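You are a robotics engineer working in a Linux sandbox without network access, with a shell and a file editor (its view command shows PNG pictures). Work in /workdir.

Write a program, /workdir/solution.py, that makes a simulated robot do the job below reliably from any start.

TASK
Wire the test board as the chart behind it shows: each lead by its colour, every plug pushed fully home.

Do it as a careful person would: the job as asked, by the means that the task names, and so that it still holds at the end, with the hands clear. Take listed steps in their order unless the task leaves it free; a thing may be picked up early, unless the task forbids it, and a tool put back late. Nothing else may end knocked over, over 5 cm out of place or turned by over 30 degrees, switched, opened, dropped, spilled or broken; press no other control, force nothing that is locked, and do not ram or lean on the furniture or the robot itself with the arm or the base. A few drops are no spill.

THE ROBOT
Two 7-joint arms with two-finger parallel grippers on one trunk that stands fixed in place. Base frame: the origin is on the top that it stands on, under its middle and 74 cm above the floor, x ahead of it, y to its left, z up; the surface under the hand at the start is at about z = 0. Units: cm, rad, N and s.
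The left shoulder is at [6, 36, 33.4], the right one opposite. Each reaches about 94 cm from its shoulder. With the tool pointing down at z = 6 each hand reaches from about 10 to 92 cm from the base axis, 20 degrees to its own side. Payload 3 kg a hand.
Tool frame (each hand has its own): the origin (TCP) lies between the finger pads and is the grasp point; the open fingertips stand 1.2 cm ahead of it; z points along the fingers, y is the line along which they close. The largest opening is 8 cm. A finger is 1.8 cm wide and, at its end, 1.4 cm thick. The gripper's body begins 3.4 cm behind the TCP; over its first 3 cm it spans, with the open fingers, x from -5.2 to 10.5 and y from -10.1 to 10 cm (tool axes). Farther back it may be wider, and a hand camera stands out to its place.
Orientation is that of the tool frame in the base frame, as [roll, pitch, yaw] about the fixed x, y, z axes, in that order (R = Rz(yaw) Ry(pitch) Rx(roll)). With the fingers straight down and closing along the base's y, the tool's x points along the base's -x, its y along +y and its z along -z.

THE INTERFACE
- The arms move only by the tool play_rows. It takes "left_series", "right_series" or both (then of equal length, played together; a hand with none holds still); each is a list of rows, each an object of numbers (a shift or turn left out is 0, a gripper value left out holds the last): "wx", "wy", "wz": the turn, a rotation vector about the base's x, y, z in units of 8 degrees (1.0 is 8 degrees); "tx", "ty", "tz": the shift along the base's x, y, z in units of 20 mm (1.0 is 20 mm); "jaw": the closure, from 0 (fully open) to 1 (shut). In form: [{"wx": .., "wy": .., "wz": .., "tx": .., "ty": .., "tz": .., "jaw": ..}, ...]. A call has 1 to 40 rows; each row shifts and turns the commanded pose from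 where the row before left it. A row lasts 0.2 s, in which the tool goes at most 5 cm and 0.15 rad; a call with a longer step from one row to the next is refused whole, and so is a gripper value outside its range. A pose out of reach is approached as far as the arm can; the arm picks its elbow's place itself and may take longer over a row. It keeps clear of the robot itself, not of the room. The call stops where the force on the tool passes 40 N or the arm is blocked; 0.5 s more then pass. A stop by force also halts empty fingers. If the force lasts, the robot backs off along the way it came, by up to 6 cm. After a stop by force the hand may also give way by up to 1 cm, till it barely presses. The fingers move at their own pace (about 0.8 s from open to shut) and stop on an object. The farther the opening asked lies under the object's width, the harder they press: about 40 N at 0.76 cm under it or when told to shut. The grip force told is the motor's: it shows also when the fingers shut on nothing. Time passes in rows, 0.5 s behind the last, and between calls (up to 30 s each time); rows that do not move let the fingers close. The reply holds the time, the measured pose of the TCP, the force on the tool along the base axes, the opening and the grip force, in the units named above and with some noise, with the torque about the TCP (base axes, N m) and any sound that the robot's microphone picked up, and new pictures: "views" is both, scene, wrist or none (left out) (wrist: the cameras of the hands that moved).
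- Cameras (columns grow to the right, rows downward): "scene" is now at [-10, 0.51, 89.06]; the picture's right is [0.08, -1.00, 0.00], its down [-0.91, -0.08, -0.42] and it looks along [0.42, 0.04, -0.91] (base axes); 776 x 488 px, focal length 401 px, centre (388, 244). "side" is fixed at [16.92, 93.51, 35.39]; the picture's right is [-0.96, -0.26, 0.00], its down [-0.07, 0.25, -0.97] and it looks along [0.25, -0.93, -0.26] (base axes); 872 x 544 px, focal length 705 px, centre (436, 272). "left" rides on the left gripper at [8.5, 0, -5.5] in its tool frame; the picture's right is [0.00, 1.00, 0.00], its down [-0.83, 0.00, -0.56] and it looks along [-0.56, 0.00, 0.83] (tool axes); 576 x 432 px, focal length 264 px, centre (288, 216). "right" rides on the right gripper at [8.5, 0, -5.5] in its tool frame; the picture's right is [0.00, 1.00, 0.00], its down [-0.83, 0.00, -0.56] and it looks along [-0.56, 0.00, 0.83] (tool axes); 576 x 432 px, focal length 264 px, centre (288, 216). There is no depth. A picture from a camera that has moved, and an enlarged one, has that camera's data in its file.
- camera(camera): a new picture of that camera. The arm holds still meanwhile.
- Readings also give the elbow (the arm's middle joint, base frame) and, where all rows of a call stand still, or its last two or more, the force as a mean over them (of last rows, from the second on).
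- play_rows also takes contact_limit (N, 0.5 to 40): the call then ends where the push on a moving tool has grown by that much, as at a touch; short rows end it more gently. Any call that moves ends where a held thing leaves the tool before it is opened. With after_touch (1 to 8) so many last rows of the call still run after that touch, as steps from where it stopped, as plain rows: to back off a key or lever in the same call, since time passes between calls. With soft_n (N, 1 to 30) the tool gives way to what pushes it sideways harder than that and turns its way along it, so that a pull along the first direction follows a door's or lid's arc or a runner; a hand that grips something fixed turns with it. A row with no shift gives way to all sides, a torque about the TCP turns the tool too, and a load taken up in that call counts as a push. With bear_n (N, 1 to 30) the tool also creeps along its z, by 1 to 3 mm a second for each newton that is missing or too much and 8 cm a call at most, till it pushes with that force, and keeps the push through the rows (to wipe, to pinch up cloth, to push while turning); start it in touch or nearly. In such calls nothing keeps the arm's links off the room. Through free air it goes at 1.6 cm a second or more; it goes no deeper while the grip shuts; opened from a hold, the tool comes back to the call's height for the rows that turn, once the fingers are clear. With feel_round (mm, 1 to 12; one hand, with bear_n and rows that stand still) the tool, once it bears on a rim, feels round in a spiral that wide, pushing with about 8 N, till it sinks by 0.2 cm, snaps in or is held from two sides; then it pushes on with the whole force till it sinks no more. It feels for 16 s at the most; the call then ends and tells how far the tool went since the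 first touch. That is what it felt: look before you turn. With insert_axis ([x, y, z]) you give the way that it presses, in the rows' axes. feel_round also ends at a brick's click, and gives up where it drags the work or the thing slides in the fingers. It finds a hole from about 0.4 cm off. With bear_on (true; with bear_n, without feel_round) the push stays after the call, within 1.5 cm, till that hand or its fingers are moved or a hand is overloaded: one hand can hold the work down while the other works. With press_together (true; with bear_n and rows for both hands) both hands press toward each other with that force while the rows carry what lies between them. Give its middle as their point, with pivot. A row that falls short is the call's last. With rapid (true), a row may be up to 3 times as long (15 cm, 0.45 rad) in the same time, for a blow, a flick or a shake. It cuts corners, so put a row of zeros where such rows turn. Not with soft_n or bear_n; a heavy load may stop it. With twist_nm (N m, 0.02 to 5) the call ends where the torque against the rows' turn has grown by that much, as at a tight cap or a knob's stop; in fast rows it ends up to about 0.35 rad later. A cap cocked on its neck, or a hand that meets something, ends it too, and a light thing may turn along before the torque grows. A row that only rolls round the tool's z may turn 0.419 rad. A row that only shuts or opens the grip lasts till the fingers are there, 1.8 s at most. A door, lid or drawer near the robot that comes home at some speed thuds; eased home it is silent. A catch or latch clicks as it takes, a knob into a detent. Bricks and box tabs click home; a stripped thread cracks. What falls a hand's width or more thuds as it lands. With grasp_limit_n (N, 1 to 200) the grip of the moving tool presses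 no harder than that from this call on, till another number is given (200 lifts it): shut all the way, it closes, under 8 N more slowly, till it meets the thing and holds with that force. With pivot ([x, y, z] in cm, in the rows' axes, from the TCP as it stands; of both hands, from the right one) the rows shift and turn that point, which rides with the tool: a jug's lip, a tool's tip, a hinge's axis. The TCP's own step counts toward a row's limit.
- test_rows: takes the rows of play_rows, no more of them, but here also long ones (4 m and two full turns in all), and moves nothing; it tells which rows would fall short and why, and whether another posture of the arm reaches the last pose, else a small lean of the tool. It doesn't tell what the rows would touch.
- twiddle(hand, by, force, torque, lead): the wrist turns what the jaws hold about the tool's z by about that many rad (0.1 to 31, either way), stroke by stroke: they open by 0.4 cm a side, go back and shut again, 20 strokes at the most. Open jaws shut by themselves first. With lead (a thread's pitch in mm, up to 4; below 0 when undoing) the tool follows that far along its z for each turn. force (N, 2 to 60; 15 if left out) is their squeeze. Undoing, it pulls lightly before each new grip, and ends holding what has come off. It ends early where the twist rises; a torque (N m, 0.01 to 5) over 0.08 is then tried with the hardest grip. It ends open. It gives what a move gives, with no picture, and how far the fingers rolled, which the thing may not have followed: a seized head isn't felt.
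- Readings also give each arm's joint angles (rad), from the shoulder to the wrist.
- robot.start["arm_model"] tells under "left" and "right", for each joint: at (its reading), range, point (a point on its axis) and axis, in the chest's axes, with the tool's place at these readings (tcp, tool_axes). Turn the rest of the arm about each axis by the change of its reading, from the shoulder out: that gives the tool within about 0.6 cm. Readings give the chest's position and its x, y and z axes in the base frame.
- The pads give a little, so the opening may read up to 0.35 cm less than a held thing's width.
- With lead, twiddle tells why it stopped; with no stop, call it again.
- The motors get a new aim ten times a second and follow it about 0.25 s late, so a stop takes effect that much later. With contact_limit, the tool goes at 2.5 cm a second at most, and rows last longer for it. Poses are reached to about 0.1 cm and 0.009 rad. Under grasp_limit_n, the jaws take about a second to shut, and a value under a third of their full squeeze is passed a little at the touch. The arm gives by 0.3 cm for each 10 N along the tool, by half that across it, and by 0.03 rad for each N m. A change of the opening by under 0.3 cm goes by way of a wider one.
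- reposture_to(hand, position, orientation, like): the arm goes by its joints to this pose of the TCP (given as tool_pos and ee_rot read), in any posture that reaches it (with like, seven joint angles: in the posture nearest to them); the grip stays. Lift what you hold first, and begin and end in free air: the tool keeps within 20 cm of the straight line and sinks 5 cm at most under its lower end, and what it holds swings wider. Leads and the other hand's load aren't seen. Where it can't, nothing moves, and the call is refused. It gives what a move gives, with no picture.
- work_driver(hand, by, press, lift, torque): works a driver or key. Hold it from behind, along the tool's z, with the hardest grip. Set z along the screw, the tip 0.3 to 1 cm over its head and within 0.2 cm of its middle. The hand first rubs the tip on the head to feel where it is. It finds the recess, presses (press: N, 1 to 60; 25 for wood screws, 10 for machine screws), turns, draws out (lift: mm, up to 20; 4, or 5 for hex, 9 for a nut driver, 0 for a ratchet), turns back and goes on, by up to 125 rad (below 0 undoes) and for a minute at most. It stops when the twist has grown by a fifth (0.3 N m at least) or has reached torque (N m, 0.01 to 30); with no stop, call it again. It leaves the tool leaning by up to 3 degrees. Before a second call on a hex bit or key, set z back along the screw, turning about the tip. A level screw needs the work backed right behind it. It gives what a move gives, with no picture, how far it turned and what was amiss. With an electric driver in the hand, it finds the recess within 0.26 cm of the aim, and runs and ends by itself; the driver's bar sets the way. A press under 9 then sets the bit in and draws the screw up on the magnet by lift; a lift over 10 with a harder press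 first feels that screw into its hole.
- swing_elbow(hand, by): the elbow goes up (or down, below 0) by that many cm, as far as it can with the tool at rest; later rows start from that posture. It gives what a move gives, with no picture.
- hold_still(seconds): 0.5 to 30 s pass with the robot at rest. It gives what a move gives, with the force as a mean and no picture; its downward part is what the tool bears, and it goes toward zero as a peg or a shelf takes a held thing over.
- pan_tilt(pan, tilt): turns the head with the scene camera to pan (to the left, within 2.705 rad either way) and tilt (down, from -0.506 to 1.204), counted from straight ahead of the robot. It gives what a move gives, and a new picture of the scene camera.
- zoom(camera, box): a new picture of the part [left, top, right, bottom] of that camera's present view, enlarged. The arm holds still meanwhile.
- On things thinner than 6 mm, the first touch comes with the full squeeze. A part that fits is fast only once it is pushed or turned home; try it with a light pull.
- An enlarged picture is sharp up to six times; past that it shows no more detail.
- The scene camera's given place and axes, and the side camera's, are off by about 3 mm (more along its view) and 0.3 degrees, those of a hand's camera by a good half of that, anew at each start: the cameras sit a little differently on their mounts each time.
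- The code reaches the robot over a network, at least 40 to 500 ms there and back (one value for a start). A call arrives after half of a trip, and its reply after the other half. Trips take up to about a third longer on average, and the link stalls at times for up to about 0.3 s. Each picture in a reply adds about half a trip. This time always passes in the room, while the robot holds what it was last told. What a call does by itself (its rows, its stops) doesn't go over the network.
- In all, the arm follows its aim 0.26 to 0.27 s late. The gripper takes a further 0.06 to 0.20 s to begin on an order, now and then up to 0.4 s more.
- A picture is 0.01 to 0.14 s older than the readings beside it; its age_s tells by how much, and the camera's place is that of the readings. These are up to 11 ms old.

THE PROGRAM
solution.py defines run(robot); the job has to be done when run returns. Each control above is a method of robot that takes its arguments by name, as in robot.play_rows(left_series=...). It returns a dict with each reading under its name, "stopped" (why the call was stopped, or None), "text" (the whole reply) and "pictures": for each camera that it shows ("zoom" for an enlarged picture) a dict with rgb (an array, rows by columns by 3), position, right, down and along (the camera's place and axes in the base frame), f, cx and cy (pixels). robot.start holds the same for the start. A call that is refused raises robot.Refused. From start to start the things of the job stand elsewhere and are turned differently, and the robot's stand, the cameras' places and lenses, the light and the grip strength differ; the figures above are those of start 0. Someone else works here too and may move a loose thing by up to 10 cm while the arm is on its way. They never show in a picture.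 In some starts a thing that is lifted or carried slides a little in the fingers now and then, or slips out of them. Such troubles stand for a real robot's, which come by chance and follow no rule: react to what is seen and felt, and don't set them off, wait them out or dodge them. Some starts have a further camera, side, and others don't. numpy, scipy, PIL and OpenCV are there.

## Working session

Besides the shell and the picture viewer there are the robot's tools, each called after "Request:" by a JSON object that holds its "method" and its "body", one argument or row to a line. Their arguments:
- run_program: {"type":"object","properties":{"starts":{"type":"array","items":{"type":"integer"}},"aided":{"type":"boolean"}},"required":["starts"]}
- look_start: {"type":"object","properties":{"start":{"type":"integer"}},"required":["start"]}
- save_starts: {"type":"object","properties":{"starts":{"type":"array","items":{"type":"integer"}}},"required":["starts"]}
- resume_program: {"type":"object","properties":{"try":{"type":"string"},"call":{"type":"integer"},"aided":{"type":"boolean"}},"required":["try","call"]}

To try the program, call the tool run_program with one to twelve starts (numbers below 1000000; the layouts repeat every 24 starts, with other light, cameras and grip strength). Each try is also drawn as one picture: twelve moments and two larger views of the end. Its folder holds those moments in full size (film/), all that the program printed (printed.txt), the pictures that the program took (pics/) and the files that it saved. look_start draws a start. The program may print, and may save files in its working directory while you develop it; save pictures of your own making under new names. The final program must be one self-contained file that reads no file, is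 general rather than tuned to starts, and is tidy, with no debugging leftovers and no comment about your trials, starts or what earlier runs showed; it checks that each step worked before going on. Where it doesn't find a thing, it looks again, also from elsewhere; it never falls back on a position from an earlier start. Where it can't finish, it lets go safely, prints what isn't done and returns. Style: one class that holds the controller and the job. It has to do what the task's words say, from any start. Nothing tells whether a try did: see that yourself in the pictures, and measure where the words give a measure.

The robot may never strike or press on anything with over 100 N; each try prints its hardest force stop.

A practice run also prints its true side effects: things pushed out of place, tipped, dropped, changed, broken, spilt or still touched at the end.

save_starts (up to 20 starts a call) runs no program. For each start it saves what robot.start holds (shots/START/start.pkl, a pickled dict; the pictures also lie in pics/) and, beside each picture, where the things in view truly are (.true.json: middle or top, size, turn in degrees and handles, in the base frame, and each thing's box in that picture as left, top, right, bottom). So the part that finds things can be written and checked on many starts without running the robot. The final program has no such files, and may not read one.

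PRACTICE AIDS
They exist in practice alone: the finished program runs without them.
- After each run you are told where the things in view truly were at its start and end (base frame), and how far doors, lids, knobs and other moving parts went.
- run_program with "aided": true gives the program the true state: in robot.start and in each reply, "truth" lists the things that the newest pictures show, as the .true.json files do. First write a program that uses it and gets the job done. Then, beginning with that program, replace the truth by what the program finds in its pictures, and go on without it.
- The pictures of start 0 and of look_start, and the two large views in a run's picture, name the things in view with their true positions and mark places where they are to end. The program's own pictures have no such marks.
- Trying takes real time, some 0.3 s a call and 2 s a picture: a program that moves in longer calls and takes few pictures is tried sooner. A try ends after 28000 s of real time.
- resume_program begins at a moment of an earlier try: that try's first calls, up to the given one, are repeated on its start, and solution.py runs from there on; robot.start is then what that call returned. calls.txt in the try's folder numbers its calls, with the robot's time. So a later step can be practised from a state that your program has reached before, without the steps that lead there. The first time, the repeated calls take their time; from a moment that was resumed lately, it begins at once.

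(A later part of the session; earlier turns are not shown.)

```bash
cd /workdir && sed -n 400,850p solution.py
```

```text
def lies_on(plug, colour):
    """Whether a plug's cable crosses over the lead of this colour."""
    return any(lower.colour == colour for lower, _ in plug.pins)


def leftward(line, points):
    """How far each point lies to the left of a line that runs from a plug's tip along its cable."""
    index = np.argmin(np.linalg.norm(points[:, None] - line[:-1], axis=-1), 1)
    ahead = line[index] - line[index + 1]
    return np.cross(ahead, points - line[index])[:, 2] / np.linalg.norm(ahead, axis=1)


def cable_shapes(centres, yaw, other, side):
    """How a springy cable lies from a plug at each of these centres to its other end.

    side is 1 if that plug is the lead's left one, else -1.
    """
    share = (np.arange(34) + 0.5) / 34
    bows = np.stack([np.sin(np.pi * share), np.sin(2 * np.pi * share)])
    starts, end = centres - BOOT_END * heading(yaw), other.centre - BOOT_END * heading(other.yaw)
    plain = yaw + np.pi + (wrap(other.yaw - yaw) + side * np.pi) * share
    amounts = np.zeros((len(centres), 2))
    for _ in range(12):
        steps = CABLE / len(share) * heading(plain + amounts @ bows)
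        slopes = (bows @ np.cross(UP, steps))[..., :2]
        miss = (end - starts - steps.sum(1))[:, :2, None]
        change = np.linalg.solve(slopes @ slopes.transpose(0, 2, 1) + 5 * np.eye(2), slopes @ miss)[..., 0]
        amounts += np.clip(change, -0.4, 0.4)
    return starts[:, None] + np.cumsum(steps, 1) - steps / 2


def distance_map(points, filled=False):
    """For each place on the map, how far it is from this line; below zero inside a filled one."""
    drawn = np.zeros(map_points(0.0).shape[:2], np.uint8)
    line = [np.round(map_pixels(points)).astype(np.int32)]
    cv2.fillPoly(drawn, line, 1) if filled else cv2.polylines(drawn, line, False, 1)
    return (cv2.distanceTransform(1 - drawn, cv2.DIST_L2, 5) - cv2.distanceTransform(drawn, cv2.DIST_L2, 5)) / MAP_SCALE


def nearest(distances, lines):
    """The least value of a distance map along each of these lines."""
    return sample(distances, map_pixels(lines), 50.0).min(1)


def box_edges():
    """Spots on the edges of a plug's body, short of its bevel, and each edge's direction."""
    spots, ways = [], []
    for axis, way in enumerate(np.eye(3)):
        for corner in ((0, -1, -1), (0, -1, 1), (0, 1, -1), (0, 1, 1)):
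            for step in np.linspace(-1, 1, 8):
                spots.append((np.roll(corner, axis) + step * way) * (BODY - BEVEL))
                ways.append(way)
    return np.array(spots), np.array(ways)


def outline_match(pic, view, centres, axes, margin):
    """For each pose of a plug's body: how well its outline parts the plug from the rest."""
    spots, ways = box_edges()
    eye = np.einsum("nji,nj->ni", axes, pic["position"] - centres)
    normals = np.cross(ways, eye[:, None] - spots)
    normals /= np.linalg.norm(normals, axis=-1, keepdims=True)
    outward = np.sign(spots) * (1 - ways)
    normals *= np.sign((normals * outward).sum(-1, keepdims=True))
    on_rim = ramp((normals * outward + ways).min(-1), -0.06, 0.0)
    inside, outside = (
        sample(view, project(pic, centres[:, None] + (spots + reach * normals) @ axes.transpose(0, 2, 1)))
        for reach in (BEVEL - margin, BEVEL + margin))
    step = np.tanh(np.linalg.norm((inside - outside)[..., 1:], axis=-1) / 0.5)
    parting = inside[..., 0] - outside[..., 0] + step * ramp(inside[..., 0], -0.2, 0.5)
    return 0.5 * (parting * on_rim).sum(1) / np.maximum(on_rim.sum(1), 1)


def fit_plug(pic, shade, colour, poses, spread):
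    """The pose of a plug's body that best fits the picture, with its score from 0 to 1.

    poses turns rows of parameters into centres and axes; zero is the pose that is expected,
    and spread tells how far from it each parameter is likely to be.
    """
    random = np.random.default_rng(0)
    mean, scatter = np.zeros(len(spread)), np.eye(len(spread))
    expected = poses(mean[None])[0][0]
    view = plug_view(pic, shade, colour, expected)
    scale = pic["f"] / np.linalg.norm(expected - pic["position"])
    for margin in (0.3, 0.22, 0.16, 0.12, 0.09, 0.07, 0.05, 0.05, 0.05):
        trials = random.multivariate_normal(mean, scatter, 600)
        blurred = cv2.GaussianBlur(view, (0, 0), 0.5 * margin * scale)
        scores = outline_match(pic, blurred, *poses(trials * spread), margin)
        best = trials[np.argsort(scores - 0.015 * np.log1p(trials ** 2).sum(1))[-45:]]
        mean, scatter = best.mean(0), 1.6 * np.cov(best.T) + 1e-5 * np.eye(len(spread))
    centres, axes = poses(mean[None] * spread)
    score = outline_match(pic, view, centres, axes, 0.08)[0]
    return SimpleNamespace(centre=centres[0], axes=axes[0], values=mean * spread, score=float(score))


# ---------------------------------------------------------------- the hand

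def hand_points(opening):
    """Points on the underside of the gripper and its camera, in the tool's frame."""
    fingers = opening / 2 + np.array([0.0, 0.7, FINGER_THICK])
    return np.concatenate([
        lattice((-FINGER_HALF, 0.0, FINGER_HALF), np.r_[fingers, -fingers], FINGER_END),
        lattice((-1.1, 0.0, 1.1), np.linspace(-1, 1, 11) * (opening / 2 + 2.4), -2.2),
        lattice((-1.8, 0.0, 1.8), np.linspace(-10.1, 10.1, 21), -3.4),
        lattice((-2.6, 2.6), np.linspace(-10.1, 10.1, 21), -6.5),
        lattice((-5.3, -3.8, -2.3), (-1.7, 0.0, 1.7), -4.3),
        lattice((6.0, 8.0, 9.6), (-2.2, 0.0, 2.2), -5.0),
        lattice((10.9,), (-2.2, 0.0, 2.2), -6.9)])


def strain(hand, position, axes):
    """How far a pose takes an arm beyond its easy range: folded up, stretched out or at the other arm."""
    wrist = position - WRIST_BACK * axes[:, 2]
    own, other = (wrist - SHOULDER[side] for side in (hand, OTHER[hand]))
    reach = np.hypot(np.linalg.norm(own[..., :2], axis=-1) - WRIST_ASIDE, own[..., 2])
    return (1.2 * ramp(reach, 30.0, 22.0) + 8 * ramp(reach, 23.0, 19.0) + 1.2 * ramp(reach, 66.0, 70.0)
            + 8 * ramp(reach, 70.0, 74.0) + 8 * ramp(np.linalg.norm(other[..., :2], axis=-1), 20.0, 16.0))


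def finger_prints(opening):
    """The ground that the fingers stand on and sweep as they close, x along their lean."""
    across = np.arange(0.8, opening / 2 + FINGER_THICK + 0.3, 0.2)
    return lattice(np.linspace(-1.0, 1.4, 11), np.r_[across, -across])


def grip_pose(plug, grip):
    """Completes a grip with the tool's pose and opening for a plug that lies there."""
    if grip.back < BODY[0]:
        grip.yaw, half = plug.yaw + grip.skew, BODY[1]
        point = plug.centre - grip.back * heading(grip.yaw)
    else:
        index = min(int(2 * grip.back) - 3, len(plug.cable) - 1)
        point, grip.yaw, half = plug.cable[index], plug.yaws[index] + grip.skew, 0.3
    grip.axes = tool_axes(grip.yaw, grip.lean)
    grip.position = at_height(point, grip.clear + FINGER_END * np.cos(grip.lean) + FINGER_HALF * abs(np.sin(grip.lean)))
    grip.opening = 2 * (half + FINGER_HALF * abs(np.sin(grip.skew))) / np.cos(grip.skew) + grip.slack
    return grip


# ---------------------------------------------------------------- the job

class Wiring:
    """The controller and the job. A step that fails raises RuntimeError and is tried anew."""

    def __init__(self, robot):
        self.robot, self.state = robot, robot.start
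        self.postures, self.shades, self.mounts = {}, {hand: [] for hand in HANDS}, {}
        for hand in HANDS:
            pic, (position, axes) = robot.start["pictures"][hand], self.pose(hand)
            self.mounts[hand] = dict(pic, position=(pic["position"] - position) @ axes,
                                     **{key: pic[key] @ axes for key in ("right", "down", "along")})
        self.scene, self.scene_shift = None, np.zeros(3)
        self.origin, self.yaw, self.span = None, 0.0, None
        self.sockets, self.loops, self.zones, self.spots = [], {}, {}, None
        self.plugs, self.maps, self.sweeps, self.over = [], {}, {}, set()
        self.misses, self.shifted, self.doubtful = [], [], False

    # ------------------------------------------------------------ moving

    def pose(self, hand):
        return (np.array(self.state[f"{hand}_tool_pos"]),
                Rotation.from_euler("xyz", self.state[f"{hand}_ee_rot"]).as_matrix())

    def rows(self, hand, waypoints, step, angle=0.13):
        """Rows that lead from the hand's pose through these poses in straight lines."""
        rows, (position, axes) = [], self.pose(hand)
        for target, target_axes in waypoints:
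            shift, turn = target - position, Rotation.from_matrix(target_axes @ axes.T).as_rotvec()
            count = int(max(np.linalg.norm(shift) / step, np.linalg.norm(turn) / angle)) + 1
            rows += [dict(zip(ROW_KEYS, (np.r_[shift / 2, np.degrees(turn) / 8] / count).tolist()))] * count
            position, axes = target, target_axes
        return rows

    def play(self, hand, rows, **options):
        self.state = self.robot.play_rows(**{f"{hand}_series": rows}, **options)
        self.doubtful |= "pop" in self.state.get("heard", "")
        return self.state["stopped"]

    def move(self, hand, *waypoints, step=4.0, opening=None, **options):
        """Goes through the poses, and tells whether the hand got to the last."""
        rows = self.rows(hand, waypoints, step) + [{"tx": 0.0}]
        if opening:
            rows[0] = dict(rows[0], jaw=1 - opening / 8)
        for first in range(0, len(rows), 40):
            if self.play(hand, rows[first:first + 40], **options):
                return False
        return np.linalg.norm(self.pose(hand)[0] - waypoints[-1][0]) < 0.8

    def flight(self, start, end):
        """A way between two poses that stays above the board."""
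        return [(at_height(position, max(position[2], FLIGHT_Z)), axes) for position, axes in (start, end)] + [end]

    def fly(self, hand, position, axes, opening=None):
        if not self.move(hand, *self.flight(self.pose(hand), (position, axes)), opening=opening):
            raise RuntimeError(f"the {hand} hand fell short of its aim")

    def reaches(self, hand, *waypoints):
        rows = self.rows(hand, waypoints, np.inf, np.inf)
        return "fall short" not in self.robot.test_rows(**{f"{hand}_series": rows})["text"]

    def set_opening(self, hand, opening):
        self.play(hand, [{"jaw": 1 - opening / 8}])
        return self.state[f"{hand}_width"]

    def grips(self, hand, widths=(0.06, 8.0)):
        """Whether the fingers press on something of such a width."""
        return widths[0] < self.state[f"{hand}_width"] < widths[1] and self.state[f"{hand}_grip_force"] > 10

    def reposture(self, hand, position):
        """Goes there by the joints, fingers down and as nearly as may be in the parked posture."""
        like = list(self.postures.get(hand, self.state[f"{hand}_joint angles"]))
        try:
            self.state = self.robot.reposture_to(hand=hand, position=[float(value) for value in position],
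                                                 orientation=[np.pi, 0.0, np.pi], like=like)
        except self.robot.Refused as refusal:
            print(f"The {hand} arm keeps its posture: {refusal}")

    def withdraw(self, hand):
        """Goes up and out to the parking place, tilted or drawn back if need be; tells whether it got there."""
        place, axes, homeward = np.array(PARK[hand]), tool_axes(0.0), HOMEWARD[hand]
        for tilt, back in ((0.0, 0.0), (-0.3, 0.0), (0.3, 5.0), (-0.3, 3.0)):
            here, present = self.pose(hand)
            risen = np.array([here[0] - back, here[1], max(here[2], FLIGHT_Z)]), turned(0.0, tilt) @ present
            level = np.array([place[0], homeward * max(homeward * here[1], -25.0), max(here[2], 30.0)]), axes
            if np.linalg.norm(here - place) < 2 or self.move(hand, risen, level, (place, axes)):
                return True
        return False

    def park(self, hand):
        """Takes the hand out of the way of the head camera and the other arm, always in one posture.

        A hand that can't rise where it is first slides toward its own side, or else changes its arm's posture.
        """
        if not self.withdraw(hand):
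            here, axes = self.pose(hand)
            self.move(hand, (here + (0.0, 10 * HOMEWARD[hand], 0.0), axes), step=1.0, contact_limit=GENTLE)
            if not self.withdraw(hand):
                self.reposture(hand, (35.0, here[1] / 2, max(here[2], 30.0)))
                self.withdraw(hand)
        joints = self.state[f"{hand}_joint angles"]
        posture = self.postures.setdefault(hand, joints)
        if self.pose(hand)[0][2] > 24 and np.abs(np.subtract(joints, posture)).max() > 0.5:
            self.reposture(hand, PARK[hand])

    # ------------------------------------------------------------ looking

    def zoom(self, camera, points):
        """An enlarged picture that just holds these points."""
        view, shift = self.scene, self.scene_shift
        if camera in HANDS:
            mount, (position, axes), shift = self.mounts[camera], self.pose(camera), np.zeros(3)
            view = dict(mount, position=position + axes @ mount["position"],
                        **{key: axes @ mount[key] for key in ("right", "down", "along")})
        size, pixels = np.array(view["rgb"].shape[1::-1]), project(view, points - shift)
        half = size / 2 * np.clip((np.ptp(pixels, axis=0) / size).max(), 1 / 6, 1)
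        middle = np.clip((pixels.min(0) + pixels.max(0)) / 2, half, size - half)
        box = np.clip([middle - half, middle + half], 0, size).ravel().tolist()
        pic = self.robot.zoom(camera=camera, box=box)["pictures"]["zoom"]
        return dict(pic, position=pic["position"] + shift)

    def from_board(self, points):
        """Depth behind the board's front, distance to the left and height."""
        return (points - self.origin) @ turned(self.yaw)

    def at_board(self, place, depth=0.0, across=0.0, up=0.0):
        return place + turned(self.yaw) @ (depth, across, up)

    def backed_off(self, place, distance):
        """The nearest place that is at least so far in front of the board."""
        return self.at_board(place, min(0.0, -distance - self.from_board(place)[0]))

    def read_task(self):
        """Finds the sockets by their labels, and in the chart the colour that belongs to each."""
        for pan, tilt in ((0.0, 1.05), (0.12, 0.95), (-0.12, 1.12), (0.0, 1.0)):
            self.state = self.robot.pan_tilt(pan=pan, tilt=tilt)
            self.scene = self.state["pictures"]["scene"]
            labels = self.find_labels(20 * pan)
            if len(labels) < 2:
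                continue
            middle = np.mean([labels[0].place, labels[-1].place], 0) * (1, 1, 0)
            rows = read_chart(self.zoom("scene", middle + lattice((8, 26), (-29, 29), 14.0)))
            if len(rows) != len(TINTS) or {row.colour for row in rows} != set(TINTS):
                continue
            matches = np.array([[same_word(word, label.word) for label in labels]
                                for row in rows for word in row.words])
            words, chosen = linear_sum_assignment(-matches)
            if len(words) == len(matches) and matches[words, chosen].min() > 0.35:
                self.lay_out([(rows[word // 2].colour, labels[label].place)
                              for word, label in zip(words, chosen)])
                return
        raise RuntimeError("the chart could not be matched with the board's labels")

    def find_labels(self, offset):
        """The row of labels on top of the devices, from left to right."""
        labels = []
        for y in np.array([37.5, 12.5, -12.5, -37.5]) + offset:
            middle = np.array([46.0, y, 0.0])
            pic = self.zoom("scene", middle + lattice((-9, 9), (-17, 17), DEVICE_TOP))
            labels += [label for label in read_labels(pic, middle)
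                       if all(np.linalg.norm(label.place - known.place) > 1.5 for known in labels)]
        row_x = np.median([label.place[0] for label in labels] or [0])
        return sorted((label for label in labels if abs(label.place[0] - row_x) < 3),
                      key=lambda label: -label.place[1])

    def lay_out(self, labelled):
        """Sets up the board's frame and its sockets from the places of their labels."""
        places = np.array([place for _, place in labelled])
        self.yaw = -np.arctan(np.polyfit(places[:, 1], places[:, 0], 1)[0])
        self.origin = at_height(self.at_board(places.mean(0), -LABEL_DEPTH), 0.0)
        across = self.from_board(places)[:, 1]
        self.span = (across.min() - 5.0, across.max() + 6.0)
        self.sockets = [SimpleNamespace(colour=colour, across=y, shape=None, seen={}, wired_by=None, home=False)
                        for (colour, _), y in zip(labelled, across)]
        self.sockets.sort(key=lambda socket: -socket.across)

    def place_of(self, socket):
        return self.at_board(self.origin, 0.0, socket.across, SOCKET_Z)

    def align_cameras(self):
        """Corrects the head camera's place by a socket that a hand's camera has measured."""
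        socket = min(self.sockets, key=lambda socket: abs(socket.across))
        hand = HANDS[int(self.place_of(socket)[1] > 0)]
        self.scene_shift = at_height(self.measure(hand, socket) - self.place_of(socket), 0.0)
        self.origin = self.origin + self.scene_shift
        for colour in COLOURS:
            left, right = (self.plug_in(socket) for socket in self.sockets if socket.colour == colour)
            loop = cable_shapes(left.centre[None], self.yaw, right, 1)[0]
            self.loops[colour] = np.array([self.at_board(left.centre, 4), *loop, self.at_board(right.centre, 4)])
            self.zones[colour] = distance_map(self.loops[colour], True)
        xs, ys = self.origin[0] + np.arange(-24.5, -6, 1.5), np.arange(MAP_Y[0] + 7, MAP_Y[1] - 6, 1.5)
        spots = lattice(xs, ys, BODY[2])
        self.spots = spots[np.min([strain(hand, spots, tool_axes(self.yaw, LEAN)) for hand in HANDS], 0) < 6]

    def plug_in(self, socket):
        """A plug as it sits in this socket."""
        centre = self.at_board(self.place_of(socket), -BODY[0])
        return SimpleNamespace(colour=socket.colour, centre=centre, yaw=self.yaw, pins=[])

    def on_map(self, points):
        """Where points above the table show on the head camera's map."""
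        eye = self.scene["position"]
        return eye + (points - eye) * (eye[2] - 0.7) / (eye[2] - points[..., 2:])

    def measure(self, hand, socket):
        """Where a socket's mouth is, as this hand's camera sees it from two sides."""
        guess, axes = self.place_of(socket), tool_axes(self.yaw, LEAN)
        for height, *sides in ((5.0, 4.0, -4.0), (4.0, 2.5, -2.5), (5.0, 7.0, 0.0), (6.5, 3.0, -3.0), (4.0, 8.0, 2.0)):
            poses = [(self.at_board(guess, -4.5, HOMEWARD[hand] * side, height), axes) for side in sides]
            if hand in socket.seen or not self.reaches(hand, *self.flight(self.pose(hand), poses[0]), poses[1]):
                continue
            self.fly(hand, *poses[0], opening=8.0)
            pics = [self.zoom(hand, guess + cube(2.6))]
            self.move(hand, poses[1])
            pics.append(self.zoom(hand, guess + cube(2.6)))
            sights = {shape: [find_outline(pic, guess, self.yaw, shape, 1.4) for pic in pics]
                      for shape in OUTLINE}
            shape = max(sights, key=lambda shape: min(contrast for _, contrast in sights[shape]))
            place, miss = triangulate(pics, [pixel for pixel, _ in sights[shape]])
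            if miss < 0.08 and (np.abs(place - guess) < (1.6, 1.4, 0.6)).all():
                socket.seen[hand], socket.shape = place, shape
        if hand not in socket.seen:
            raise RuntimeError(f"a socket for the {socket.colour} lead was not found")
        return socket.seen[hand]

    def open_sockets(self, colour):
        return [socket for socket in self.sockets if socket.colour == colour and not socket.wired_by]

    def loops_on(self, plug):
        """Where wired leads lie on a loose plug or its cable: their colour, and how far behind its middle."""
        return [(colour, back) for colour, back in plug.covers if not self.open_sockets(colour)]

    def hooked(self, colour, other):
        """Whether each of two leads crosses over the other."""
        return {(colour, other), (other, colour)} <= self.over

    def survey(self):
        """Maps the cables and the loose plugs from the head camera."""
        for hand in HANDS:
            self.park(hand)
        pics = [self.zoom("scene", lattice((10, 52), (-3 * side, 60 * side))) for side in (1, -1)]
        self.read_table([(pic, pic["rgb"].shape[0]) for pic in pics], table_shade(self.scene))

    def read_table(self, views, shade):
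        """Finds the loose plugs, the socket that each is meant for, and the leads that lie on its cable."""
        depth, across, _ = np.moveaxis(self.from_board(map_points(0.0)), -1, 0)
        covered = (depth > -PLANK_LIP) & (across > self.span[0] - 0.5) & (across < self.span[1] + 0.5)
        self.maps, self.plugs = colour_maps(views, shade, covered), []
        wired = [self.plug_in(socket) for socket in self.sockets if socket.wired_by]
        for plug in wired:
            plug.centre = self.on_map(plug.centre)
        for colour, mask in self.maps.items():
            found = [plug for plug in find_plugs(mask, colour) if all(
                other.colour != colour or np.linalg.norm(plug.centre - other.centre) > 3 for other in wired)]
            wanted = len(self.open_sockets(colour))
            self.doubtful |= wanted < min(2, sum(plug.score > 1.1 for plug in found))
            self.plugs += self.pair_off(found[:wanted], [socket for socket in self.sockets if socket.colour == colour])
        for plug in self.plugs + wired:
            plug.cable, plug.yaws = trace_cable(self.maps, plug, 19.0)
            plug.line = np.r_[plug.centre + np.outer(np.arange(2.5, -1.5, -0.5), heading(plug.yaw)), plug.cable]
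            plug.covers, plug.pins = [], []
        self.over = set()
        for upper, lower in permutations(self.plugs + wired, 2):
            for upper_back, lower_back in crossings(self.maps, upper, lower) if upper.colour != lower.colour else ():
                upper.pins.append((lower, upper_back))
                lower.covers.append((upper.colour, lower_back))
                self.over.add((upper.colour, lower.colour))
        self.map_sweeps()

    def map_sweeps(self):
        """Maps how far each place is from each loose plug with its cable, and from each lead's way to the board."""
        outline = np.array([(2.6, 0, 0), (-1.4, 0, 0), (-1.4, 0.7, 0), (1.4, 0.7, 0), (1.4, -0.7, 0), (-1.4, -0.7, 0)])
        for plug in self.plugs:
            plug.distances = distance_map([*plug.centre + outline @ turned(plug.yaw).T, *plug.cable])
        for colour, loop in self.loops.items():
            points = np.concatenate([loop] + [plug.line for plug in self.plugs if plug.colour == colour])
            self.sweeps[colour] = distance_map(cv2.convexHull(points[:, :2].astype(np.float32))[:, 0], True)

    def pair_off(self, plugs, sockets):
        """Gives a lead's loose plugs the sockets that keep it from crossing itself, and each its partner."""
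        if len(plugs) == 2:
            left = np.cross(UP, heading(plugs[0].yaw) + heading(plugs[1].yaw))
            plugs.sort(key=lambda plug: -plug.centre @ left)
            ends = list(plugs)
        else:
            ends = [self.plug_in(socket) if socket.wired_by else None for socket in sockets]
            for plug in plugs:
                distances = [np.linalg.norm(self.place_of(socket) - plug.centre) for socket in sockets]
                ends[min((0, 1), key=lambda end: (bool(ends[end]), distances[end]))] = plug
        for plug in plugs:
            end = int(plug is ends[1])
            plug.socket, plug.side, plug.partner = sockets[end], 1 - 2 * end, ends[1 - end]
        return plugs

    def search(self):
        """Maps the table anew from the hands' cameras, for plugs that the head camera missed; keeps the better map."""
        views, known = [], len(self.plugs)
        for hand, y in (("left", -26.0), ("left", 0.0), ("right", 26.0)):
            self.park(OTHER[hand])
            self.move(hand, *self.flight(self.pose(hand), (np.array([31.0, y, 25.0]), tool_axes(0.0))), opening=8.0)
            views.append((self.robot.camera(camera=hand)["pictures"][hand], 280))
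        self.park("right")
        self.read_table(views, table_shade(views[1][0]))
        if len(self.plugs) <= known:
            self.survey()

    def refine(self, hand, plug):
        """Corrects a lying plug's place by the camera of the hand above it."""
        lift = np.mean([socket.seen[hand][2] - SOCKET_Z for socket in self.sockets if hand in socket.seen] or [0])
        pic = self.zoom(hand, plug.centre + cube(3.5))
        self.shades[hand].append(usual_shade(pic["rgb"][::4, ::4]))

        def poses(values):
```

```bash
cd /workdir && sed -n 850,1160p solution.py
```

```text
        def poses(values):
            return plug.centre + lift * UP + values[:, :2] @ turned(plug.yaw).T[:2], turned(plug.yaw + values[:, 2])

        fit = fit_plug(pic, np.median(self.shades[hand], 0), plug.colour, poses, (0.5, 0.5, 0.08))
        if fit.score < 0.4 or np.linalg.norm(fit.values[:2]) > 1.6:
            raise RuntimeError(f"the {plug.colour} plug is no longer where it was")
        # The bright metal tip of a white plug can pass for part of its body.
        excess = max(0.0, fit.values[0] - 0.1) * (plug.colour == "white")
        return SimpleNamespace(centre=fit.centre - excess * heading(plug.yaw), yaw=plug.yaw + fit.values[2])

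    def find_in_hand(self, hand, colour, held):
        """The held plug's centre and axes in the tool's frame, starting from what was last known."""
        position, axes = self.pose(hand)
        centre, plug_axes = position + axes @ held.centre, axes @ held.axes
        pic = self.zoom(hand, centre + cube(3.2))

        def poses(values):
            return centre + values[:, :3] @ plug_axes.T, plug_axes @ turned(0.0, values[:, 3])

        fit = fit_plug(pic, np.median(self.shades[hand], 0), colour, poses, (0.35, 0.2, 0.3, 0.18))
        if fit.score < 0.4:
            raise RuntimeError(f"the {colour} plug was not seen clearly in the fingers")
        return SimpleNamespace(centre=(fit.centre - position) @ axes, axes=axes.T @ fit.axes)

    def gap_at(self, socket):
        """How far the plug in this socket stands out of it; None if it isn't seen there from any side."""
        hand = socket.wired_by
        home = self.at_board(socket.seen[hand], -BODY[0])

        def poses(values):
            return home + values @ turned(self.yaw).T, turned(np.full(len(values), self.yaw))

        for aside in (0.0, 3.0, -3.0):
            self.fly(hand, self.at_board(home, -2.0, aside, 7.0), tool_axes(self.yaw, LEAN), opening=8.0)
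            pic = self.zoom(hand, home + cube(2.6))
            fit = fit_plug(pic, np.median(self.shades[hand], 0), socket.colour, poses, (0.5, 0.08, 0.01))
            if fit.score > 0.4:
                return -fit.values[0]
        return None

    # ------------------------------------------------------------ planning

    def headroom(self, points):
        """The least height of these points over the table, the board and the plugs in it."""
        depth, across, height = self.from_board(points).T
        beside = (across < self.span[0] - 0.5) | (across > self.span[1] + 0.5)
        floor = np.select([beside, depth > 1.2, depth > -0.4, depth > -PLANK_LIP - 0.3],
                          [0.0, KNOB_TOP + 0.3, DEVICE_TOP + 0.2, PLANK_TOP + 0.2], 0.0)
        for socket in self.sockets:
            if socket.wired_by:
                over = (np.abs(across - socket.across) < BODY[1] + 0.4) & (depth > -BODY[0] - BOOT_END - 0.5)
                floor = np.where(over, np.maximum(floor, SOCKET_Z + BODY[2] + 0.2), floor)
        return (height - floor).min()

    def plugs_under(self, spots, but):
        """Whether any loose plug but this one lies under these spots."""
        for plug in self.plugs:
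            along, across, _ = ((spots - plug.centre) @ turned(plug.yaw)).T
            half = np.where(np.abs(along) < BODY[0] + 0.1, BODY[1], np.where(along > 0, 0.6, 0.35))
            if plug is not but and ((np.abs(along) < 2.8) & (np.abs(across) < half + 0.1)).any():
                return True
        return False

    def cables_under(self, spots, but):
        """The share of these spots with a cable on the table, and with one that hangs from the sockets."""
        raised = self.on_map(at_height(spots, np.interp(self.from_board(spots)[:, :1], (-15, -6), (0.7, SOCKET_Z))))
        wired = {socket.colour for socket in self.sockets if socket.wired_by}
        shares = []
        for points, colours in ((spots, COLOURS), (raised, wired)):
            apart = nearest(but.distances, points[:, None])
            shares.append(sum((sample(self.maps[colour], map_pixels(points)[None])
                               * (apart > (0.55 if colour == but.colour else 0.2))).mean() for colour in colours))
        return shares

    def grip_on(self, hand, plug, grips):
        """The least awkward of these grips for this hand; None if it has room for none."""
        best = None
        for cost, skew, lean, back, slack in grips:
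            if best and cost >= best.cost:
                break
            on_body = back < BODY[0]
            grip = SimpleNamespace(skew=skew, lean=lean, back=back, slack=slack, clear=0.2 + 0.1 * on_body)
            grip_pose(plug, grip)
            cost += strain(hand, grip.position, grip.axes)
            if best and cost >= best.cost:
                continue
            spots = at_height(grip.position, 0.0) + finger_prints(grip.opening) @ turned(grip.yaw).T
            underside = grip.position + hand_points(grip.opening) @ grip.axes.T
            if self.headroom(underside) < 0 or self.plugs_under(spots, plug):
                continue
            lying, hanging = self.cables_under(spots, plug)
            cost += 0.5 * (lying > 0.01) + 2 * lying if on_body else 30 * lying
            grip.cost = cost + 3 * (hanging > 0.015) + 40 * hanging
            grip.clear += 0.25 * (on_body and lying > 0.01)
            if not best or grip.cost < best.cost:
                best = grip
        return best and grip_pose(plug, best)

    def trapped(self, colour, centres, yaw, cables):
        """How far this lead's loop, once wired, lies on a plug at these centres or on its cable: about 1 if it does.

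        Near the board the loop hangs high enough to keep the fingers from a plug beside it.
        """
        zone, ends = self.zones[colour], centres[:, None] + np.outer((-BOOT_END, 2.6), heading(yaw))
        high = ramp(self.from_board(centres)[:, 0], -9.0, -5.0)
        apart = np.minimum(nearest(zone, centres[:, None]) - 1.8 - 1.2 * high, nearest(zone, ends))
        return np.maximum((1 + 0.3 * high) * ramp(apart, 1.4, 0.0), 0.8 * ramp(nearest(zone, cables), 0.5, -1.5))

    def upset(self, plug, partners):
        """How much wiring this plug would cross its partner at each of these places, swing it round, or drag it.

        A partner near the board is dragged under the leads that hang from the sockets on its way;
        from far off, only one that lies beside the board.
        """
        places = self.from_board(partners)
        back, across, _ = (self.from_board(self.plug_in(plug.socket).centre) - places).T
        distance = np.hypot(back, across)
        swing = ramp(distance, 13, 29) * (0.9 + 0.03 * back)
        under = 0.0
        for socket in self.sockets:
            ahead = plug.side * (socket.across - places[:, 1]) * bool(socket.wired_by)
            under = np.maximum(under, (0 < ahead) * (ahead < 25) * ramp(places[:, 0] - 13 * (ahead > 12), -15, -10))
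        return (12 * ramp(plug.side * across, 4, -1) + 7 * ramp(swing, 1.0, 1.65)
                + 10 * ramp(distance + 0.4 * back, 42, 52) + 8 * under * ramp(distance, 18, 26))

    def harms(self, plug, centres, yaw, cables, pins):
        """For each loose plug: what wiring it would risk with this one at each of these centres.

        A plug under a wired loop is trapped; one on the lead's way, or on its cable, is dragged along.
        """
        harms = np.zeros((len(centres), len(self.plugs)))
        for index, other in enumerate(self.plugs):
            if other is plug.partner:
                harms[:, index] = self.upset(other, centres)
            elif other is not plug:
                swept, pinned = ramp(nearest(self.sweeps[other.colour], centres[:, None]), 2.0, 0.5), pins[other.colour]
                by_partner = bool(plug.partner) and lies_on(plug.partner, other.colour)
                crowded = ramp(np.linalg.norm(centres - other.centre, axis=1), 5.0, 3.5)
                harms[:, index] = (14 * self.trapped(other.colour, centres, yaw, cables) + 2.5 * swept + 5 * pinned
                                   + 8 * swept * np.maximum(pinned, by_partner) + 4 * crowded)
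        return harms

    def spread(self, plug, places, partners):
        """What counts against a plug lying too near its partner, on the wrong side of it or too far from it."""
        apart = self.from_board(places) - self.from_board(partners)
        return 12 * ramp(plug.side * apart[..., 1], 7.0, 2.0) + 12 * ramp(np.linalg.norm(apart, axis=-1), 22.0, 32.0)

    def prospects(self, plug):
        """For each spot on the table and each loose plug: the cost of laying this one there and wiring that one."""
        spots, axes = self.spots, tool_axes(self.yaw, LEAN)
        cables = cable_shapes(spots, self.yaw, plug.partner, plug.side)[:, :17]
        lines = np.concatenate([spots[:, None] + np.outer(np.arange(-2, 3), heading(self.yaw)), cables], 1)
        way = np.linalg.norm(spots - plug.centre, axis=1)
        costs = (1 + 0.03 * way + 6 * ramp(way, 4.5, 2.5) + ramp(self.from_board(spots)[:, 0], -19, -27)
                 + 0.2 * self.shifted.count(plug.colour) ** 2 + np.min([strain(hand, spots, axes) for hand in HANDS], 0)
                 + 4.5 * len({colour for colour, _ in plug.covers if self.open_sockets(colour)}))
        pins = dict.fromkeys(COLOURS, 0.0)
        for other in self.plugs:
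            if other is not plug:
                apart = (spots - other.centre) @ turned(self.yaw) / (1.4, 1, 1)
                costs += 6 * ramp(np.linalg.norm(apart, axis=1), 5.5, 3.5)
            if other.colour != plug.colour:
                costs += 3 * ramp(nearest(other.distances, spots[:, None]), 2.5, 0.8)
                pins[other.colour] = np.maximum(pins[other.colour], ramp(nearest(other.distances, lines), 1.6, 0.6))
        for colour in set(COLOURS) - {plug.colour}:
            costs += 2 * pins[colour] + 0.8 * self.trapped(colour, spots, self.yaw, cables)
            if not self.open_sockets(colour):
                costs += 7 * self.trapped(colour, spots, self.yaw, spots[:, None])
        harms = self.harms(plug, spots, self.yaw, cables, pins)
        strains = [strain(hand, spots, axes) + strain(hand, self.before(plug.socket), axes) for hand in HANDS]
        harms[:, self.rank(plug)] = 0.3 + np.min(strains, 0)
        return costs[:, None] + harms

    def rank(self, plug):
        return [other is plug for other in self.plugs].index(True)

    def before(self, socket):
        """About where the TCP is as it pushes a plug into this socket."""
        return self.at_board(self.place_of(socket), -2.0, 0.0, 0.8)

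    def snags(self, way):
        """What counts against a move that would hook the plug's lead round the wired loops that lie on it."""
        costs, across = [0.0], way.plug.socket.across
        for colour, back in self.loops_on(way.plug):
            left, right = (socket.across for socket in self.sockets if socket.colour == colour)
            if way.kind == self.wire and back > 3.5:
                costs.append(1.5 + 10 * ramp(max(across - left, right - across), 0.0, 8.0))
            elif way.kind != self.wire and self.hooked(colour, way.plug.colour):
                costs.append(22.0)
            elif way.grip.back < max(back + 1.5, BODY[0]):
                costs.append(4.0 if way.kind == self.draw_aside and back > FAR_BACK else 9.0)
        return max(costs)

    def hook_to_undo(self):
        """Of two leads that are hooked together, the plug that is nearest to where its cable crosses over the other.

        Tells how far behind it that is, the plug, and the other lead's plug on that side.
        """
        hooks = []
        for plug, other in permutations(self.plugs, 2):
            free = min((back for _, back in plug.covers), default=np.inf)
            backs = [back for lower, back in plug.pins if lower is other and back < free]
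            if len(backs) % 2 and self.hooked(plug.colour, other.colour) and self.shifted.count(plug.colour) < 3:
                hooks.append((backs[0], plug, other))
        return min(hooks, key=lambda hook: hook[0], default=(0.0, None, None))

    def tangles(self, way):
        """For each spot: what counts against laying a plug across a lead that lies on its own, which hooks the two.

        Where they are hooked already, laying it back across the other lead undoes that, and comes first.
        """
        costs, (back, upper, lower) = 0.0, self.hook_to_undo()
        for other in self.plugs:
            if (other.colour, way.plug.colour) in self.over:
                beyond = -np.sign(leftward(other.line, way.plug.centre[None])) * leftward(other.line, self.spots)
                undoes = way.plug is upper and other is lower and way.grip.back < max(back, BODY[0])
                costs += -30 * ramp(beyond, 2.0, 4.0) if undoes else 14 * ramp(beyond, -2.5, 0.0)
        return costs

    def warning(self, miss, way):
        """What a failed move counts against one like it: much while the plug still lies as it did."""
        same_hold = (miss.kind == self.draw_aside) == (way.kind == self.draw_aside)
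        if miss.plug.socket is not way.plug.socket or not same_hold:
            return 0.0
        moved = np.linalg.norm(miss.plug.centre - way.plug.centre) + 4 * abs(wrap(miss.plug.yaw - way.plug.yaw))
        return (1.0 + (miss.kind == way.kind) + (miss.hand == way.hand)) * (1.4 if moved < 3.5 else 0.3)

    def work_out(self, way):
        """Finds the grip for a way to move a plug, and its cost for each place where it may end."""
        near = [back for _, back in self.loops_on(way.plug) if back <= FAR_BACK]
        behind_loops = [grip for grip in way.grips if all(grip.back >= back + 1.5 for back in near)]
        way.grip = self.grip_on(way.hand, way.plug, behind_loops) or self.grip_on(way.hand, way.plug, way.grips)
        way.costs = np.inf
        if way.grip:
            way.axes = tool_axes(self.yaw, way.grip.lean)
            way.ends = (self.before(way.plug.socket)[None] if way.kind == self.wire else
                        at_height(self.at_board(self.spots, -way.grip.back), way.grip.position[2]))
            way.costs = way.grip.cost + strain(way.hand, way.ends, way.axes) + self.snags(way)
            if way.kind != self.wire:
                way.costs += self.tangles(way)
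            if way.kind == self.draw_aside and len(self.open_sockets(way.plug.colour)) == 1:
                taut = np.linalg.norm(way.ends - way.plug.partner.centre, axis=1) + way.grip.back
                way.costs += 10 * ramp(taut, 28.0, 34.0)
            for miss in self.misses:
                way.costs += self.warning(miss, way)
        return way

    def best_way(self, ways, gain):
        """The move to make now, judged by all that it then takes to wire one more plug with the least harm.

        Only moves count that are better by this gain than leaving the plug as it lies.
        """
        ways = [way for way in ways if way.grip]
        stays = np.concatenate([plug.harms for plug in self.plugs]) + STUCK * np.eye(len(self.plugs))
        moves = np.full((len(self.plugs), len(self.spots), len(self.plugs)), np.inf)
        for way in ways:
            index = self.rank(way.plug)
            if way.kind == self.wire:
                stays[index, index] = min(stays[index, index], way.costs[0])
            else:
                moves[index] = np.minimum(moves[index], way.costs[:, None] + way.plug.prospects)
        # A lead stays as it is, or has one plug moved, or one and then the other.
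        sequels, present, least = {}, {}, {}
        for index, plug in enumerate(self.plugs):
            present[plug.colour] = sum(row for row, other in zip(stays, self.plugs) if other.colour == plug.colour)
            sequels[index] = self.spread(plug, self.spots, plug.partner.centre)[:, None] if plug.partner else np.inf
            if plug.partner and len(self.open_sockets(plug.colour)) == 2:
                pairs, mate = self.spread(plug, self.spots[:, None], self.spots), self.rank(plug.partner)
                sequels[index] = sequels[index] + np.minimum((pairs[..., None] + moves[mate]).min(1), stays[mate])
            moved = (moves[index] + sequels[index]).min(0)
            least[plug.colour] = np.minimum(least.get(plug.colour, present[plug.colour]), moved)
        urgency = np.array([8.0 * (len(self.open_sockets(plug.colour)) == 1) - 6.0 * (not plug.partner)
                            for plug in self.plugs])
        for way in ways:
            index, colour = self.rank(way.plug), way.plug.colour
            if way.kind == self.wire:
                totals = way.costs + np.delete(stays[:, index], index).sum() - urgency[index]
                totals[way.costs > STUCK - gain] = np.inf
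            else:
                plans = way.costs[:, None] + way.plug.prospects + sequels[index]
                plans[plans > present[colour] - gain] = np.inf
                totals = (plans + sum(least.values()) - least[colour] - urgency).min(1) + 0.1 * way.costs
            way.end, way.cost = (way.ends[np.argmin(totals)], way.axes), totals.min()
        return min((way for way in ways if way.cost < np.inf), key=lambda way: way.cost, default=None)

    def decide(self):
        """The best move that the arms can make: to wire a plug or to lay one aside. None if there is none."""
        ways = []
        for plug in self.plugs:
            pins = {colour: lies_on(plug, colour) for colour in COLOURS}
            plug.harms = self.harms(plug, plug.centre[None], plug.yaw, plug.cable[None], pins)
            kinds = [(self.wire, WIRING_GRIPS)]
            if self.loops_on(plug):
                plug.harms += 6.0 * np.array([other is plug.partner for other in self.plugs])
            if plug.partner:
                plug.prospects = self.prospects(plug)
                kinds += [(self.shift, BODY_GRIPS), (self.draw_aside, CABLE_GRIPS)]
            ways += [self.work_out(SimpleNamespace(plug=plug, hand=hand, kind=kind, grips=grips))
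                     for hand, (kind, grips) in product(HANDS, kinds)]
        for _ in range(40):
            way = self.best_way(ways, 0.3) or self.best_way(ways, -100.0)
            if not way or self.feasible(way):
                return way
            if way.kind != self.wire and self.reaches(way.hand, *self.approach(way)):
                way.costs[np.linalg.norm(way.ends - way.end[0], axis=1) < 3] = np.inf
            else:
                way.grips = [grip for grip in way.grips
                             if abs(grip.skew - way.grip.skew) > 0.2 or abs(grip.lean - way.grip.lean) > 0.15]
                self.work_out(way)
        return None
```

```bash
cd /workdir && sed -n 1160,1430p solution.py
```

```text
    def approach(self, way):
        grip = way.grip
        return self.flight(self.pose(way.hand), (grip.position + 8 * UP, grip.axes)) + [(grip.position, grip.axes)]

    def feasible(self, way):
        """Whether the arm can make this whole move from where it is; settles how high it carries the plug."""
        approach = self.approach(way)
        leaving = [] if way.kind == self.wire else [(at_height(way.end[0], FLIGHT_Z), way.end[1])]
        for way.height in (HIGH_Z, CARRY_Z)[way.kind != self.wire or bool(way.plug.covers):]:
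            poses = self.carry_way(way, approach[-1], way.end)
            clear = way.kind == self.wire or all(self.headroom(position + hand_points(3.0) @ axes.T) > 0
                                                 for position, axes in (poses[0], poses[-1]))
            if clear and self.reaches(way.hand, *approach, *poses, *leaving):
                return True
        return False

    # ------------------------------------------------------------ handling

    def hover(self, choice):
        hand, grip = choice.hand, choice.grip
        self.fly(hand, grip.position + 8 * UP, grip.axes, opening=grip.opening)
        if not self.feasible(choice):
            raise RuntimeError(f"the {hand} arm has too little room to carry the {choice.plug.colour} plug")

    def close_on(self, choice, widths):
        """Lowers the fingers round a plug or its cable and shuts them; they should stop between these widths."""
        hand, grip, colour = choice.hand, choice.grip, choice.plug.colour
        self.move(hand, (at_height(grip.position, CARRY_Z), grip.axes))
        self.move(hand, (grip.position, grip.axes), step=0.5, contact_limit=6.0)
        if self.pose(hand)[0][2] > grip.position[2] + 0.6:
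            self.let_go(hand, grip.opening)
            raise RuntimeError(f"the fingers met something beside the {colour} lead")
        width = self.set_opening(hand, 0.0)
        if not self.grips(hand, widths):
            self.let_go(hand, grip.opening)
            raise RuntimeError(f"the fingers closed to {width} cm on the {colour} lead")

    def pick(self, choice):
        """Takes a plug off the table, and tells how it sits in the tool's frame."""
        self.hover(choice)
        plug = self.refine(choice.hand, choice.plug)
        grip = grip_pose(plug, choice.grip)
        self.close_on(choice, (ON_SIDE[0], HELD_WIDTH[1]))
        position, axes = self.pose(choice.hand)
        return SimpleNamespace(centre=(plug.centre - position) @ axes * (1, 0, 1), axes=tool_axes(0.0, grip.lean).T)

    def holding_pose(self, held, centre):
        """The tool's pose that puts the held plug there, level and facing the board."""
        axes = turned(self.yaw) @ held.axes.T
        return centre - axes @ held.centre, axes

    def carry_way(self, choice, start, end):
        """A way between two poses that keeps a held plug clear of the board and the plugs in it.

        It leads as high as the choice asks and the cable allows, so that the cable passes over other leads.
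        A plug held by its cable is first drawn out backward from under whatever lies on it.
        """
        plug, grip, way = choice.plug, choice.grip, []
        if choice.kind == self.draw_aside:
            pull = 3.0 + max([0.0, self.from_board(plug.centre)[0] + 10.0]
                             + [back for _, back in self.loops_on(plug) if back < grip.back])
            start = (start[0] + pull * (0.25 * UP - heading(grip.yaw - grip.skew)), start[1])
            way.append(start)
        partner = plug.partner.centre if plug.partner else end[0]
        slack = max(SLACK, np.linalg.norm(end[0] - partner) + 1.0)
        first, last = self.backed_off(start[0], 8.0), self.backed_off(end[0], 8.0)
        halfway = Rotation.from_matrix([start[1], end[1]]).mean().as_matrix()
        for position, axes in (start, (first, start[1]), ((first + last) / 2, halfway), (last, end[1])):
            height = partner[2] + np.sqrt(max(0.0, slack ** 2 - np.sum((position - partner)[:2] ** 2)))
            way.append((at_height(position, np.clip(height, CARRY_Z, choice.height)), axes))
        return [*way, (at_height(end[0], CARRY_Z - 0.8), end[1]), end]

    def carry(self, choice, end):
        hand = choice.hand
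        arrived = self.move(hand, *self.carry_way(choice, self.pose(hand), end), step=1.5, contact_limit=GENTLE)
        if not self.grips(hand):
            raise RuntimeError(f"the {choice.plug.colour} plug slipped out of the fingers")
        if not arrived:
            raise RuntimeError(f"the {choice.plug.colour} lead was held back on its way")

    def insert(self, hand, socket, held):
        """Lines the plug up with its socket and pushes it home; tells whether it was heard to snap in."""
        mouth, tip = socket.seen[hand], BODY[0] + TIP_LENGTH[socket.shape]
        for reach in (3.0, 4.0, 5.0):
            held = self.find_in_hand(hand, socket.colour, held)
            lean = np.arcsin(held.axes[2, 0])
            if not 0.05 < lean < 0.8:
                raise RuntimeError(f"the {socket.colour} plug has turned in the fingers")
            self.move(hand, self.holding_pose(held, self.at_board(mouth, -tip - 0.35)), step=0.5, contact_limit=8.0)
            self.play(hand, [{"tx": 0.0}] * 3, bear_n=18.0, feel_round=reach, insert_axis=heading(self.yaw).tolist())
            position, axes = self.pose(hand)
            gap = (mouth - position - axes @ held.centre) @ heading(self.yaw) - BODY[0]
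            snapped = "snap" in self.state.get("heard", "")
            if self.grips(hand, (1.0, 2.0)) and gap < 0.6:
                return snapped
            self.move(hand, self.holding_pose(held, self.at_board(mouth, -tip - 2.0)), step=0.5)
            if not self.grips(hand, (1.0, 2.0)):
                raise RuntimeError("the plug slipped out of the fingers")
        raise RuntimeError(f"the {socket.colour} plug did not go in")

    def release(self, hand):
        """Opens just enough to clear the plug, and draws the fingers out upward."""
        self.set_opening(hand, 2.05)
        position, axes = self.pose(hand)
        self.move(hand, (self.at_board(position, -0.4, 0.0, 2.6), axes), step=1.0)
        self.let_go(hand, 3.0)

    def let_go(self, hand, opening):
        """Opens, rises a little and opens wide, so that nothing stays jammed in the fingers; then rises gently."""
        position, axes = self.pose(hand)
        self.set_opening(hand, opening)
        for wider in (2.5, 5.0):
            self.move(hand, (position + 1.5 * UP, axes), step=0.5, contact_limit=GENTLE)
            self.set_opening(hand, min(8.0, opening + wider))
            self.move(hand, (at_height(position, FLIGHT_Z), axes), step=1.0, contact_limit=GENTLE)
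            if not self.state["stopped"]:
                return

    def put_down(self, choice):
        """Lowers the held plug onto the table. One that is on its side gets room to roll upright."""
        position, axes = self.pose(choice.hand)
        height = choice.grip.position[2] + 2.0 * self.grips(choice.hand, ON_SIDE)
        self.move(choice.hand, (at_height(position, height), axes), step=0.5, contact_limit=GENTLE)
        self.let_go(choice.hand, 3.2)

    def put_back(self, choice):
        """Takes a held plug back to where it lay, as far as its lead allows.

        One that is on its side is laid down at a new angle, which changes the twist in its cable.
        """
        hand, grip, end_axes = choice.hand, choice.grip, choice.grip.axes
        if self.grips(hand, ON_SIDE):
            outward = choice.plug.side * wrap(grip.yaw - self.yaw)
            anew = 1.3 if abs(outward) < 0.6 else -0.9 * (outward > 0)
            end_axes = tool_axes(self.yaw + choice.plug.side * anew, grip.lean)
        position, axes = self.pose(hand)
        backed = self.backed_off(position, 6.0)
        self.move(hand, (backed, axes), (at_height(backed, CARRY_Z), axes),
                  (at_height(grip.position, CARRY_Z), end_axes), step=1.0, contact_limit=GENTLE)
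        self.put_down(choice)

    def wire(self, choice):
        hand, socket = choice.hand, choice.plug.socket
        mouth = self.measure(hand, socket)
        held = self.pick(choice)
        if not self.grips(hand, HELD_WIDTH):
            raise RuntimeError(f"the {socket.colour} plug lay on its side")
        self.carry(choice, self.holding_pose(held, self.at_board(mouth, -BODY[0] - TIP_LENGTH[socket.shape] - 2.0)))
        snapped = self.insert(hand, socket, held)
        self.release(hand)
        socket.wired_by, socket.home = hand, snapped
        if not snapped:
            self.secure(socket)

    def shift(self, choice):
        """Lays a plug aside, out of the way of the lead that is to be wired next."""
        self.pick(choice)
        self.lay_down(choice)

    def draw_aside(self, choice):
        """Lays aside a plug that no hand can take as it lies, by its cable."""
        self.hover(choice)
        self.close_on(choice, (0.06, 0.9))
        self.lay_down(choice)

    def lay_down(self, choice):
        self.shifted.append(choice.plug.colour)
        self.carry(choice, (choice.end[0] + 2 * UP, choice.end[1]))
        self.put_down(choice)

    def press_home(self, socket, gap):
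        """Pushes a plug that stands out of its socket, with the fingers astride its boot."""
        hand, axes = socket.wired_by, tool_axes(self.yaw, LEAN)
        behind = self.at_board(socket.seen[hand], -gap - 2 * BODY[0] - 2.4, 0.0, 0.8)
        self.move(hand, (behind + 3 * UP, axes), opening=2.0)
        if self.move(hand, (behind, axes), step=0.5, contact_limit=GENTLE):
            self.set_opening(hand, 1.05)
            self.move(hand, (self.at_board(behind, 0.9), axes), step=0.5, contact_limit=5.0)
            self.play(hand, [{"tx": 0.0}] * 3, bear_n=22.0, feel_round=1.0, insert_axis=heading(self.yaw).tolist())
        position, axes = self.pose(hand)
        backed = self.at_board(position, -0.5)
        self.move(hand, (backed, axes), (backed + 3 * UP, axes), step=1.0)

    def secure(self, socket):
        """Looks whether a plug is home and pushes it if not. If it is gone, its socket counts as open."""
        for allowed, pushes_left in ((0.13, 2), (0.17, 1), (0.17, 0)):
            gap = self.gap_at(socket)
            socket.home = gap is not None and gap < allowed
            if gap is None:
                socket.wired_by = None
            if gap is None or socket.home or not pushes_left:
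                return
            self.press_home(socket, gap)
            self.doubtful |= gap > 0.17

    def check(self):
        """Goes over every plug in the board; again if one had come loose, since pushing it may draw on others."""
        for _ in range(3):
            self.doubtful = False
            for hand in HANDS:
                self.park(OTHER[hand])
                for socket in self.sockets:
                    if socket.wired_by == hand:
                        self.secure(socket)
            if not self.doubtful:
                return

    def step(self):
        """Does the next thing that the table calls for; False if it finds nothing that it can do."""
        self.survey()
        if self.doubtful:
            self.check()
            self.survey()
        if len(self.plugs) < sum(not socket.wired_by for socket in self.sockets):
            self.search()
        choice = self.plugs and self.decide()
        if not choice:
            return False
        self.misses.append(choice)
        try:
            choice.kind(choice)
        except RuntimeError:
            if self.grips(choice.hand):
                self.put_back(choice)
            raise
        self.misses.pop()
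        return True

    def all_wired(self):
        return all(socket.wired_by for socket in self.sockets)

    def wire_all(self):
        for hand in HANDS:
            self.park(hand)
        self.read_task()
        self.align_cameras()
        stalls = 0
        for _ in range(45):
            try:
                if self.all_wired():
                    self.check()
                    if self.all_wired():
                        return
                else:
                    stalls = 0 if self.step() else stalls + 1
            except (RuntimeError, self.robot.Refused) as setback:
                print(f"Trying again: {setback}.")
            if stalls == 2:
                break
        self.check()

    def run(self):
        try:
            self.wire_all()
        except (RuntimeError, self.robot.Refused) as trouble:
            print(f"Giving up: {trouble}.")
        for hand in HANDS:
            if self.grips(hand):
                self.let_go(hand, 2.6)
            self.park(hand)
        undone = [f"a {socket.colour} plug is not home" for socket in self.sockets if not socket.home]
        if undone or not self.sockets:
            print(f"Not done: {'; '.join(undone) or 'no lead is wired'}.")


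def run(robot):
    Wiring(robot).run()
```

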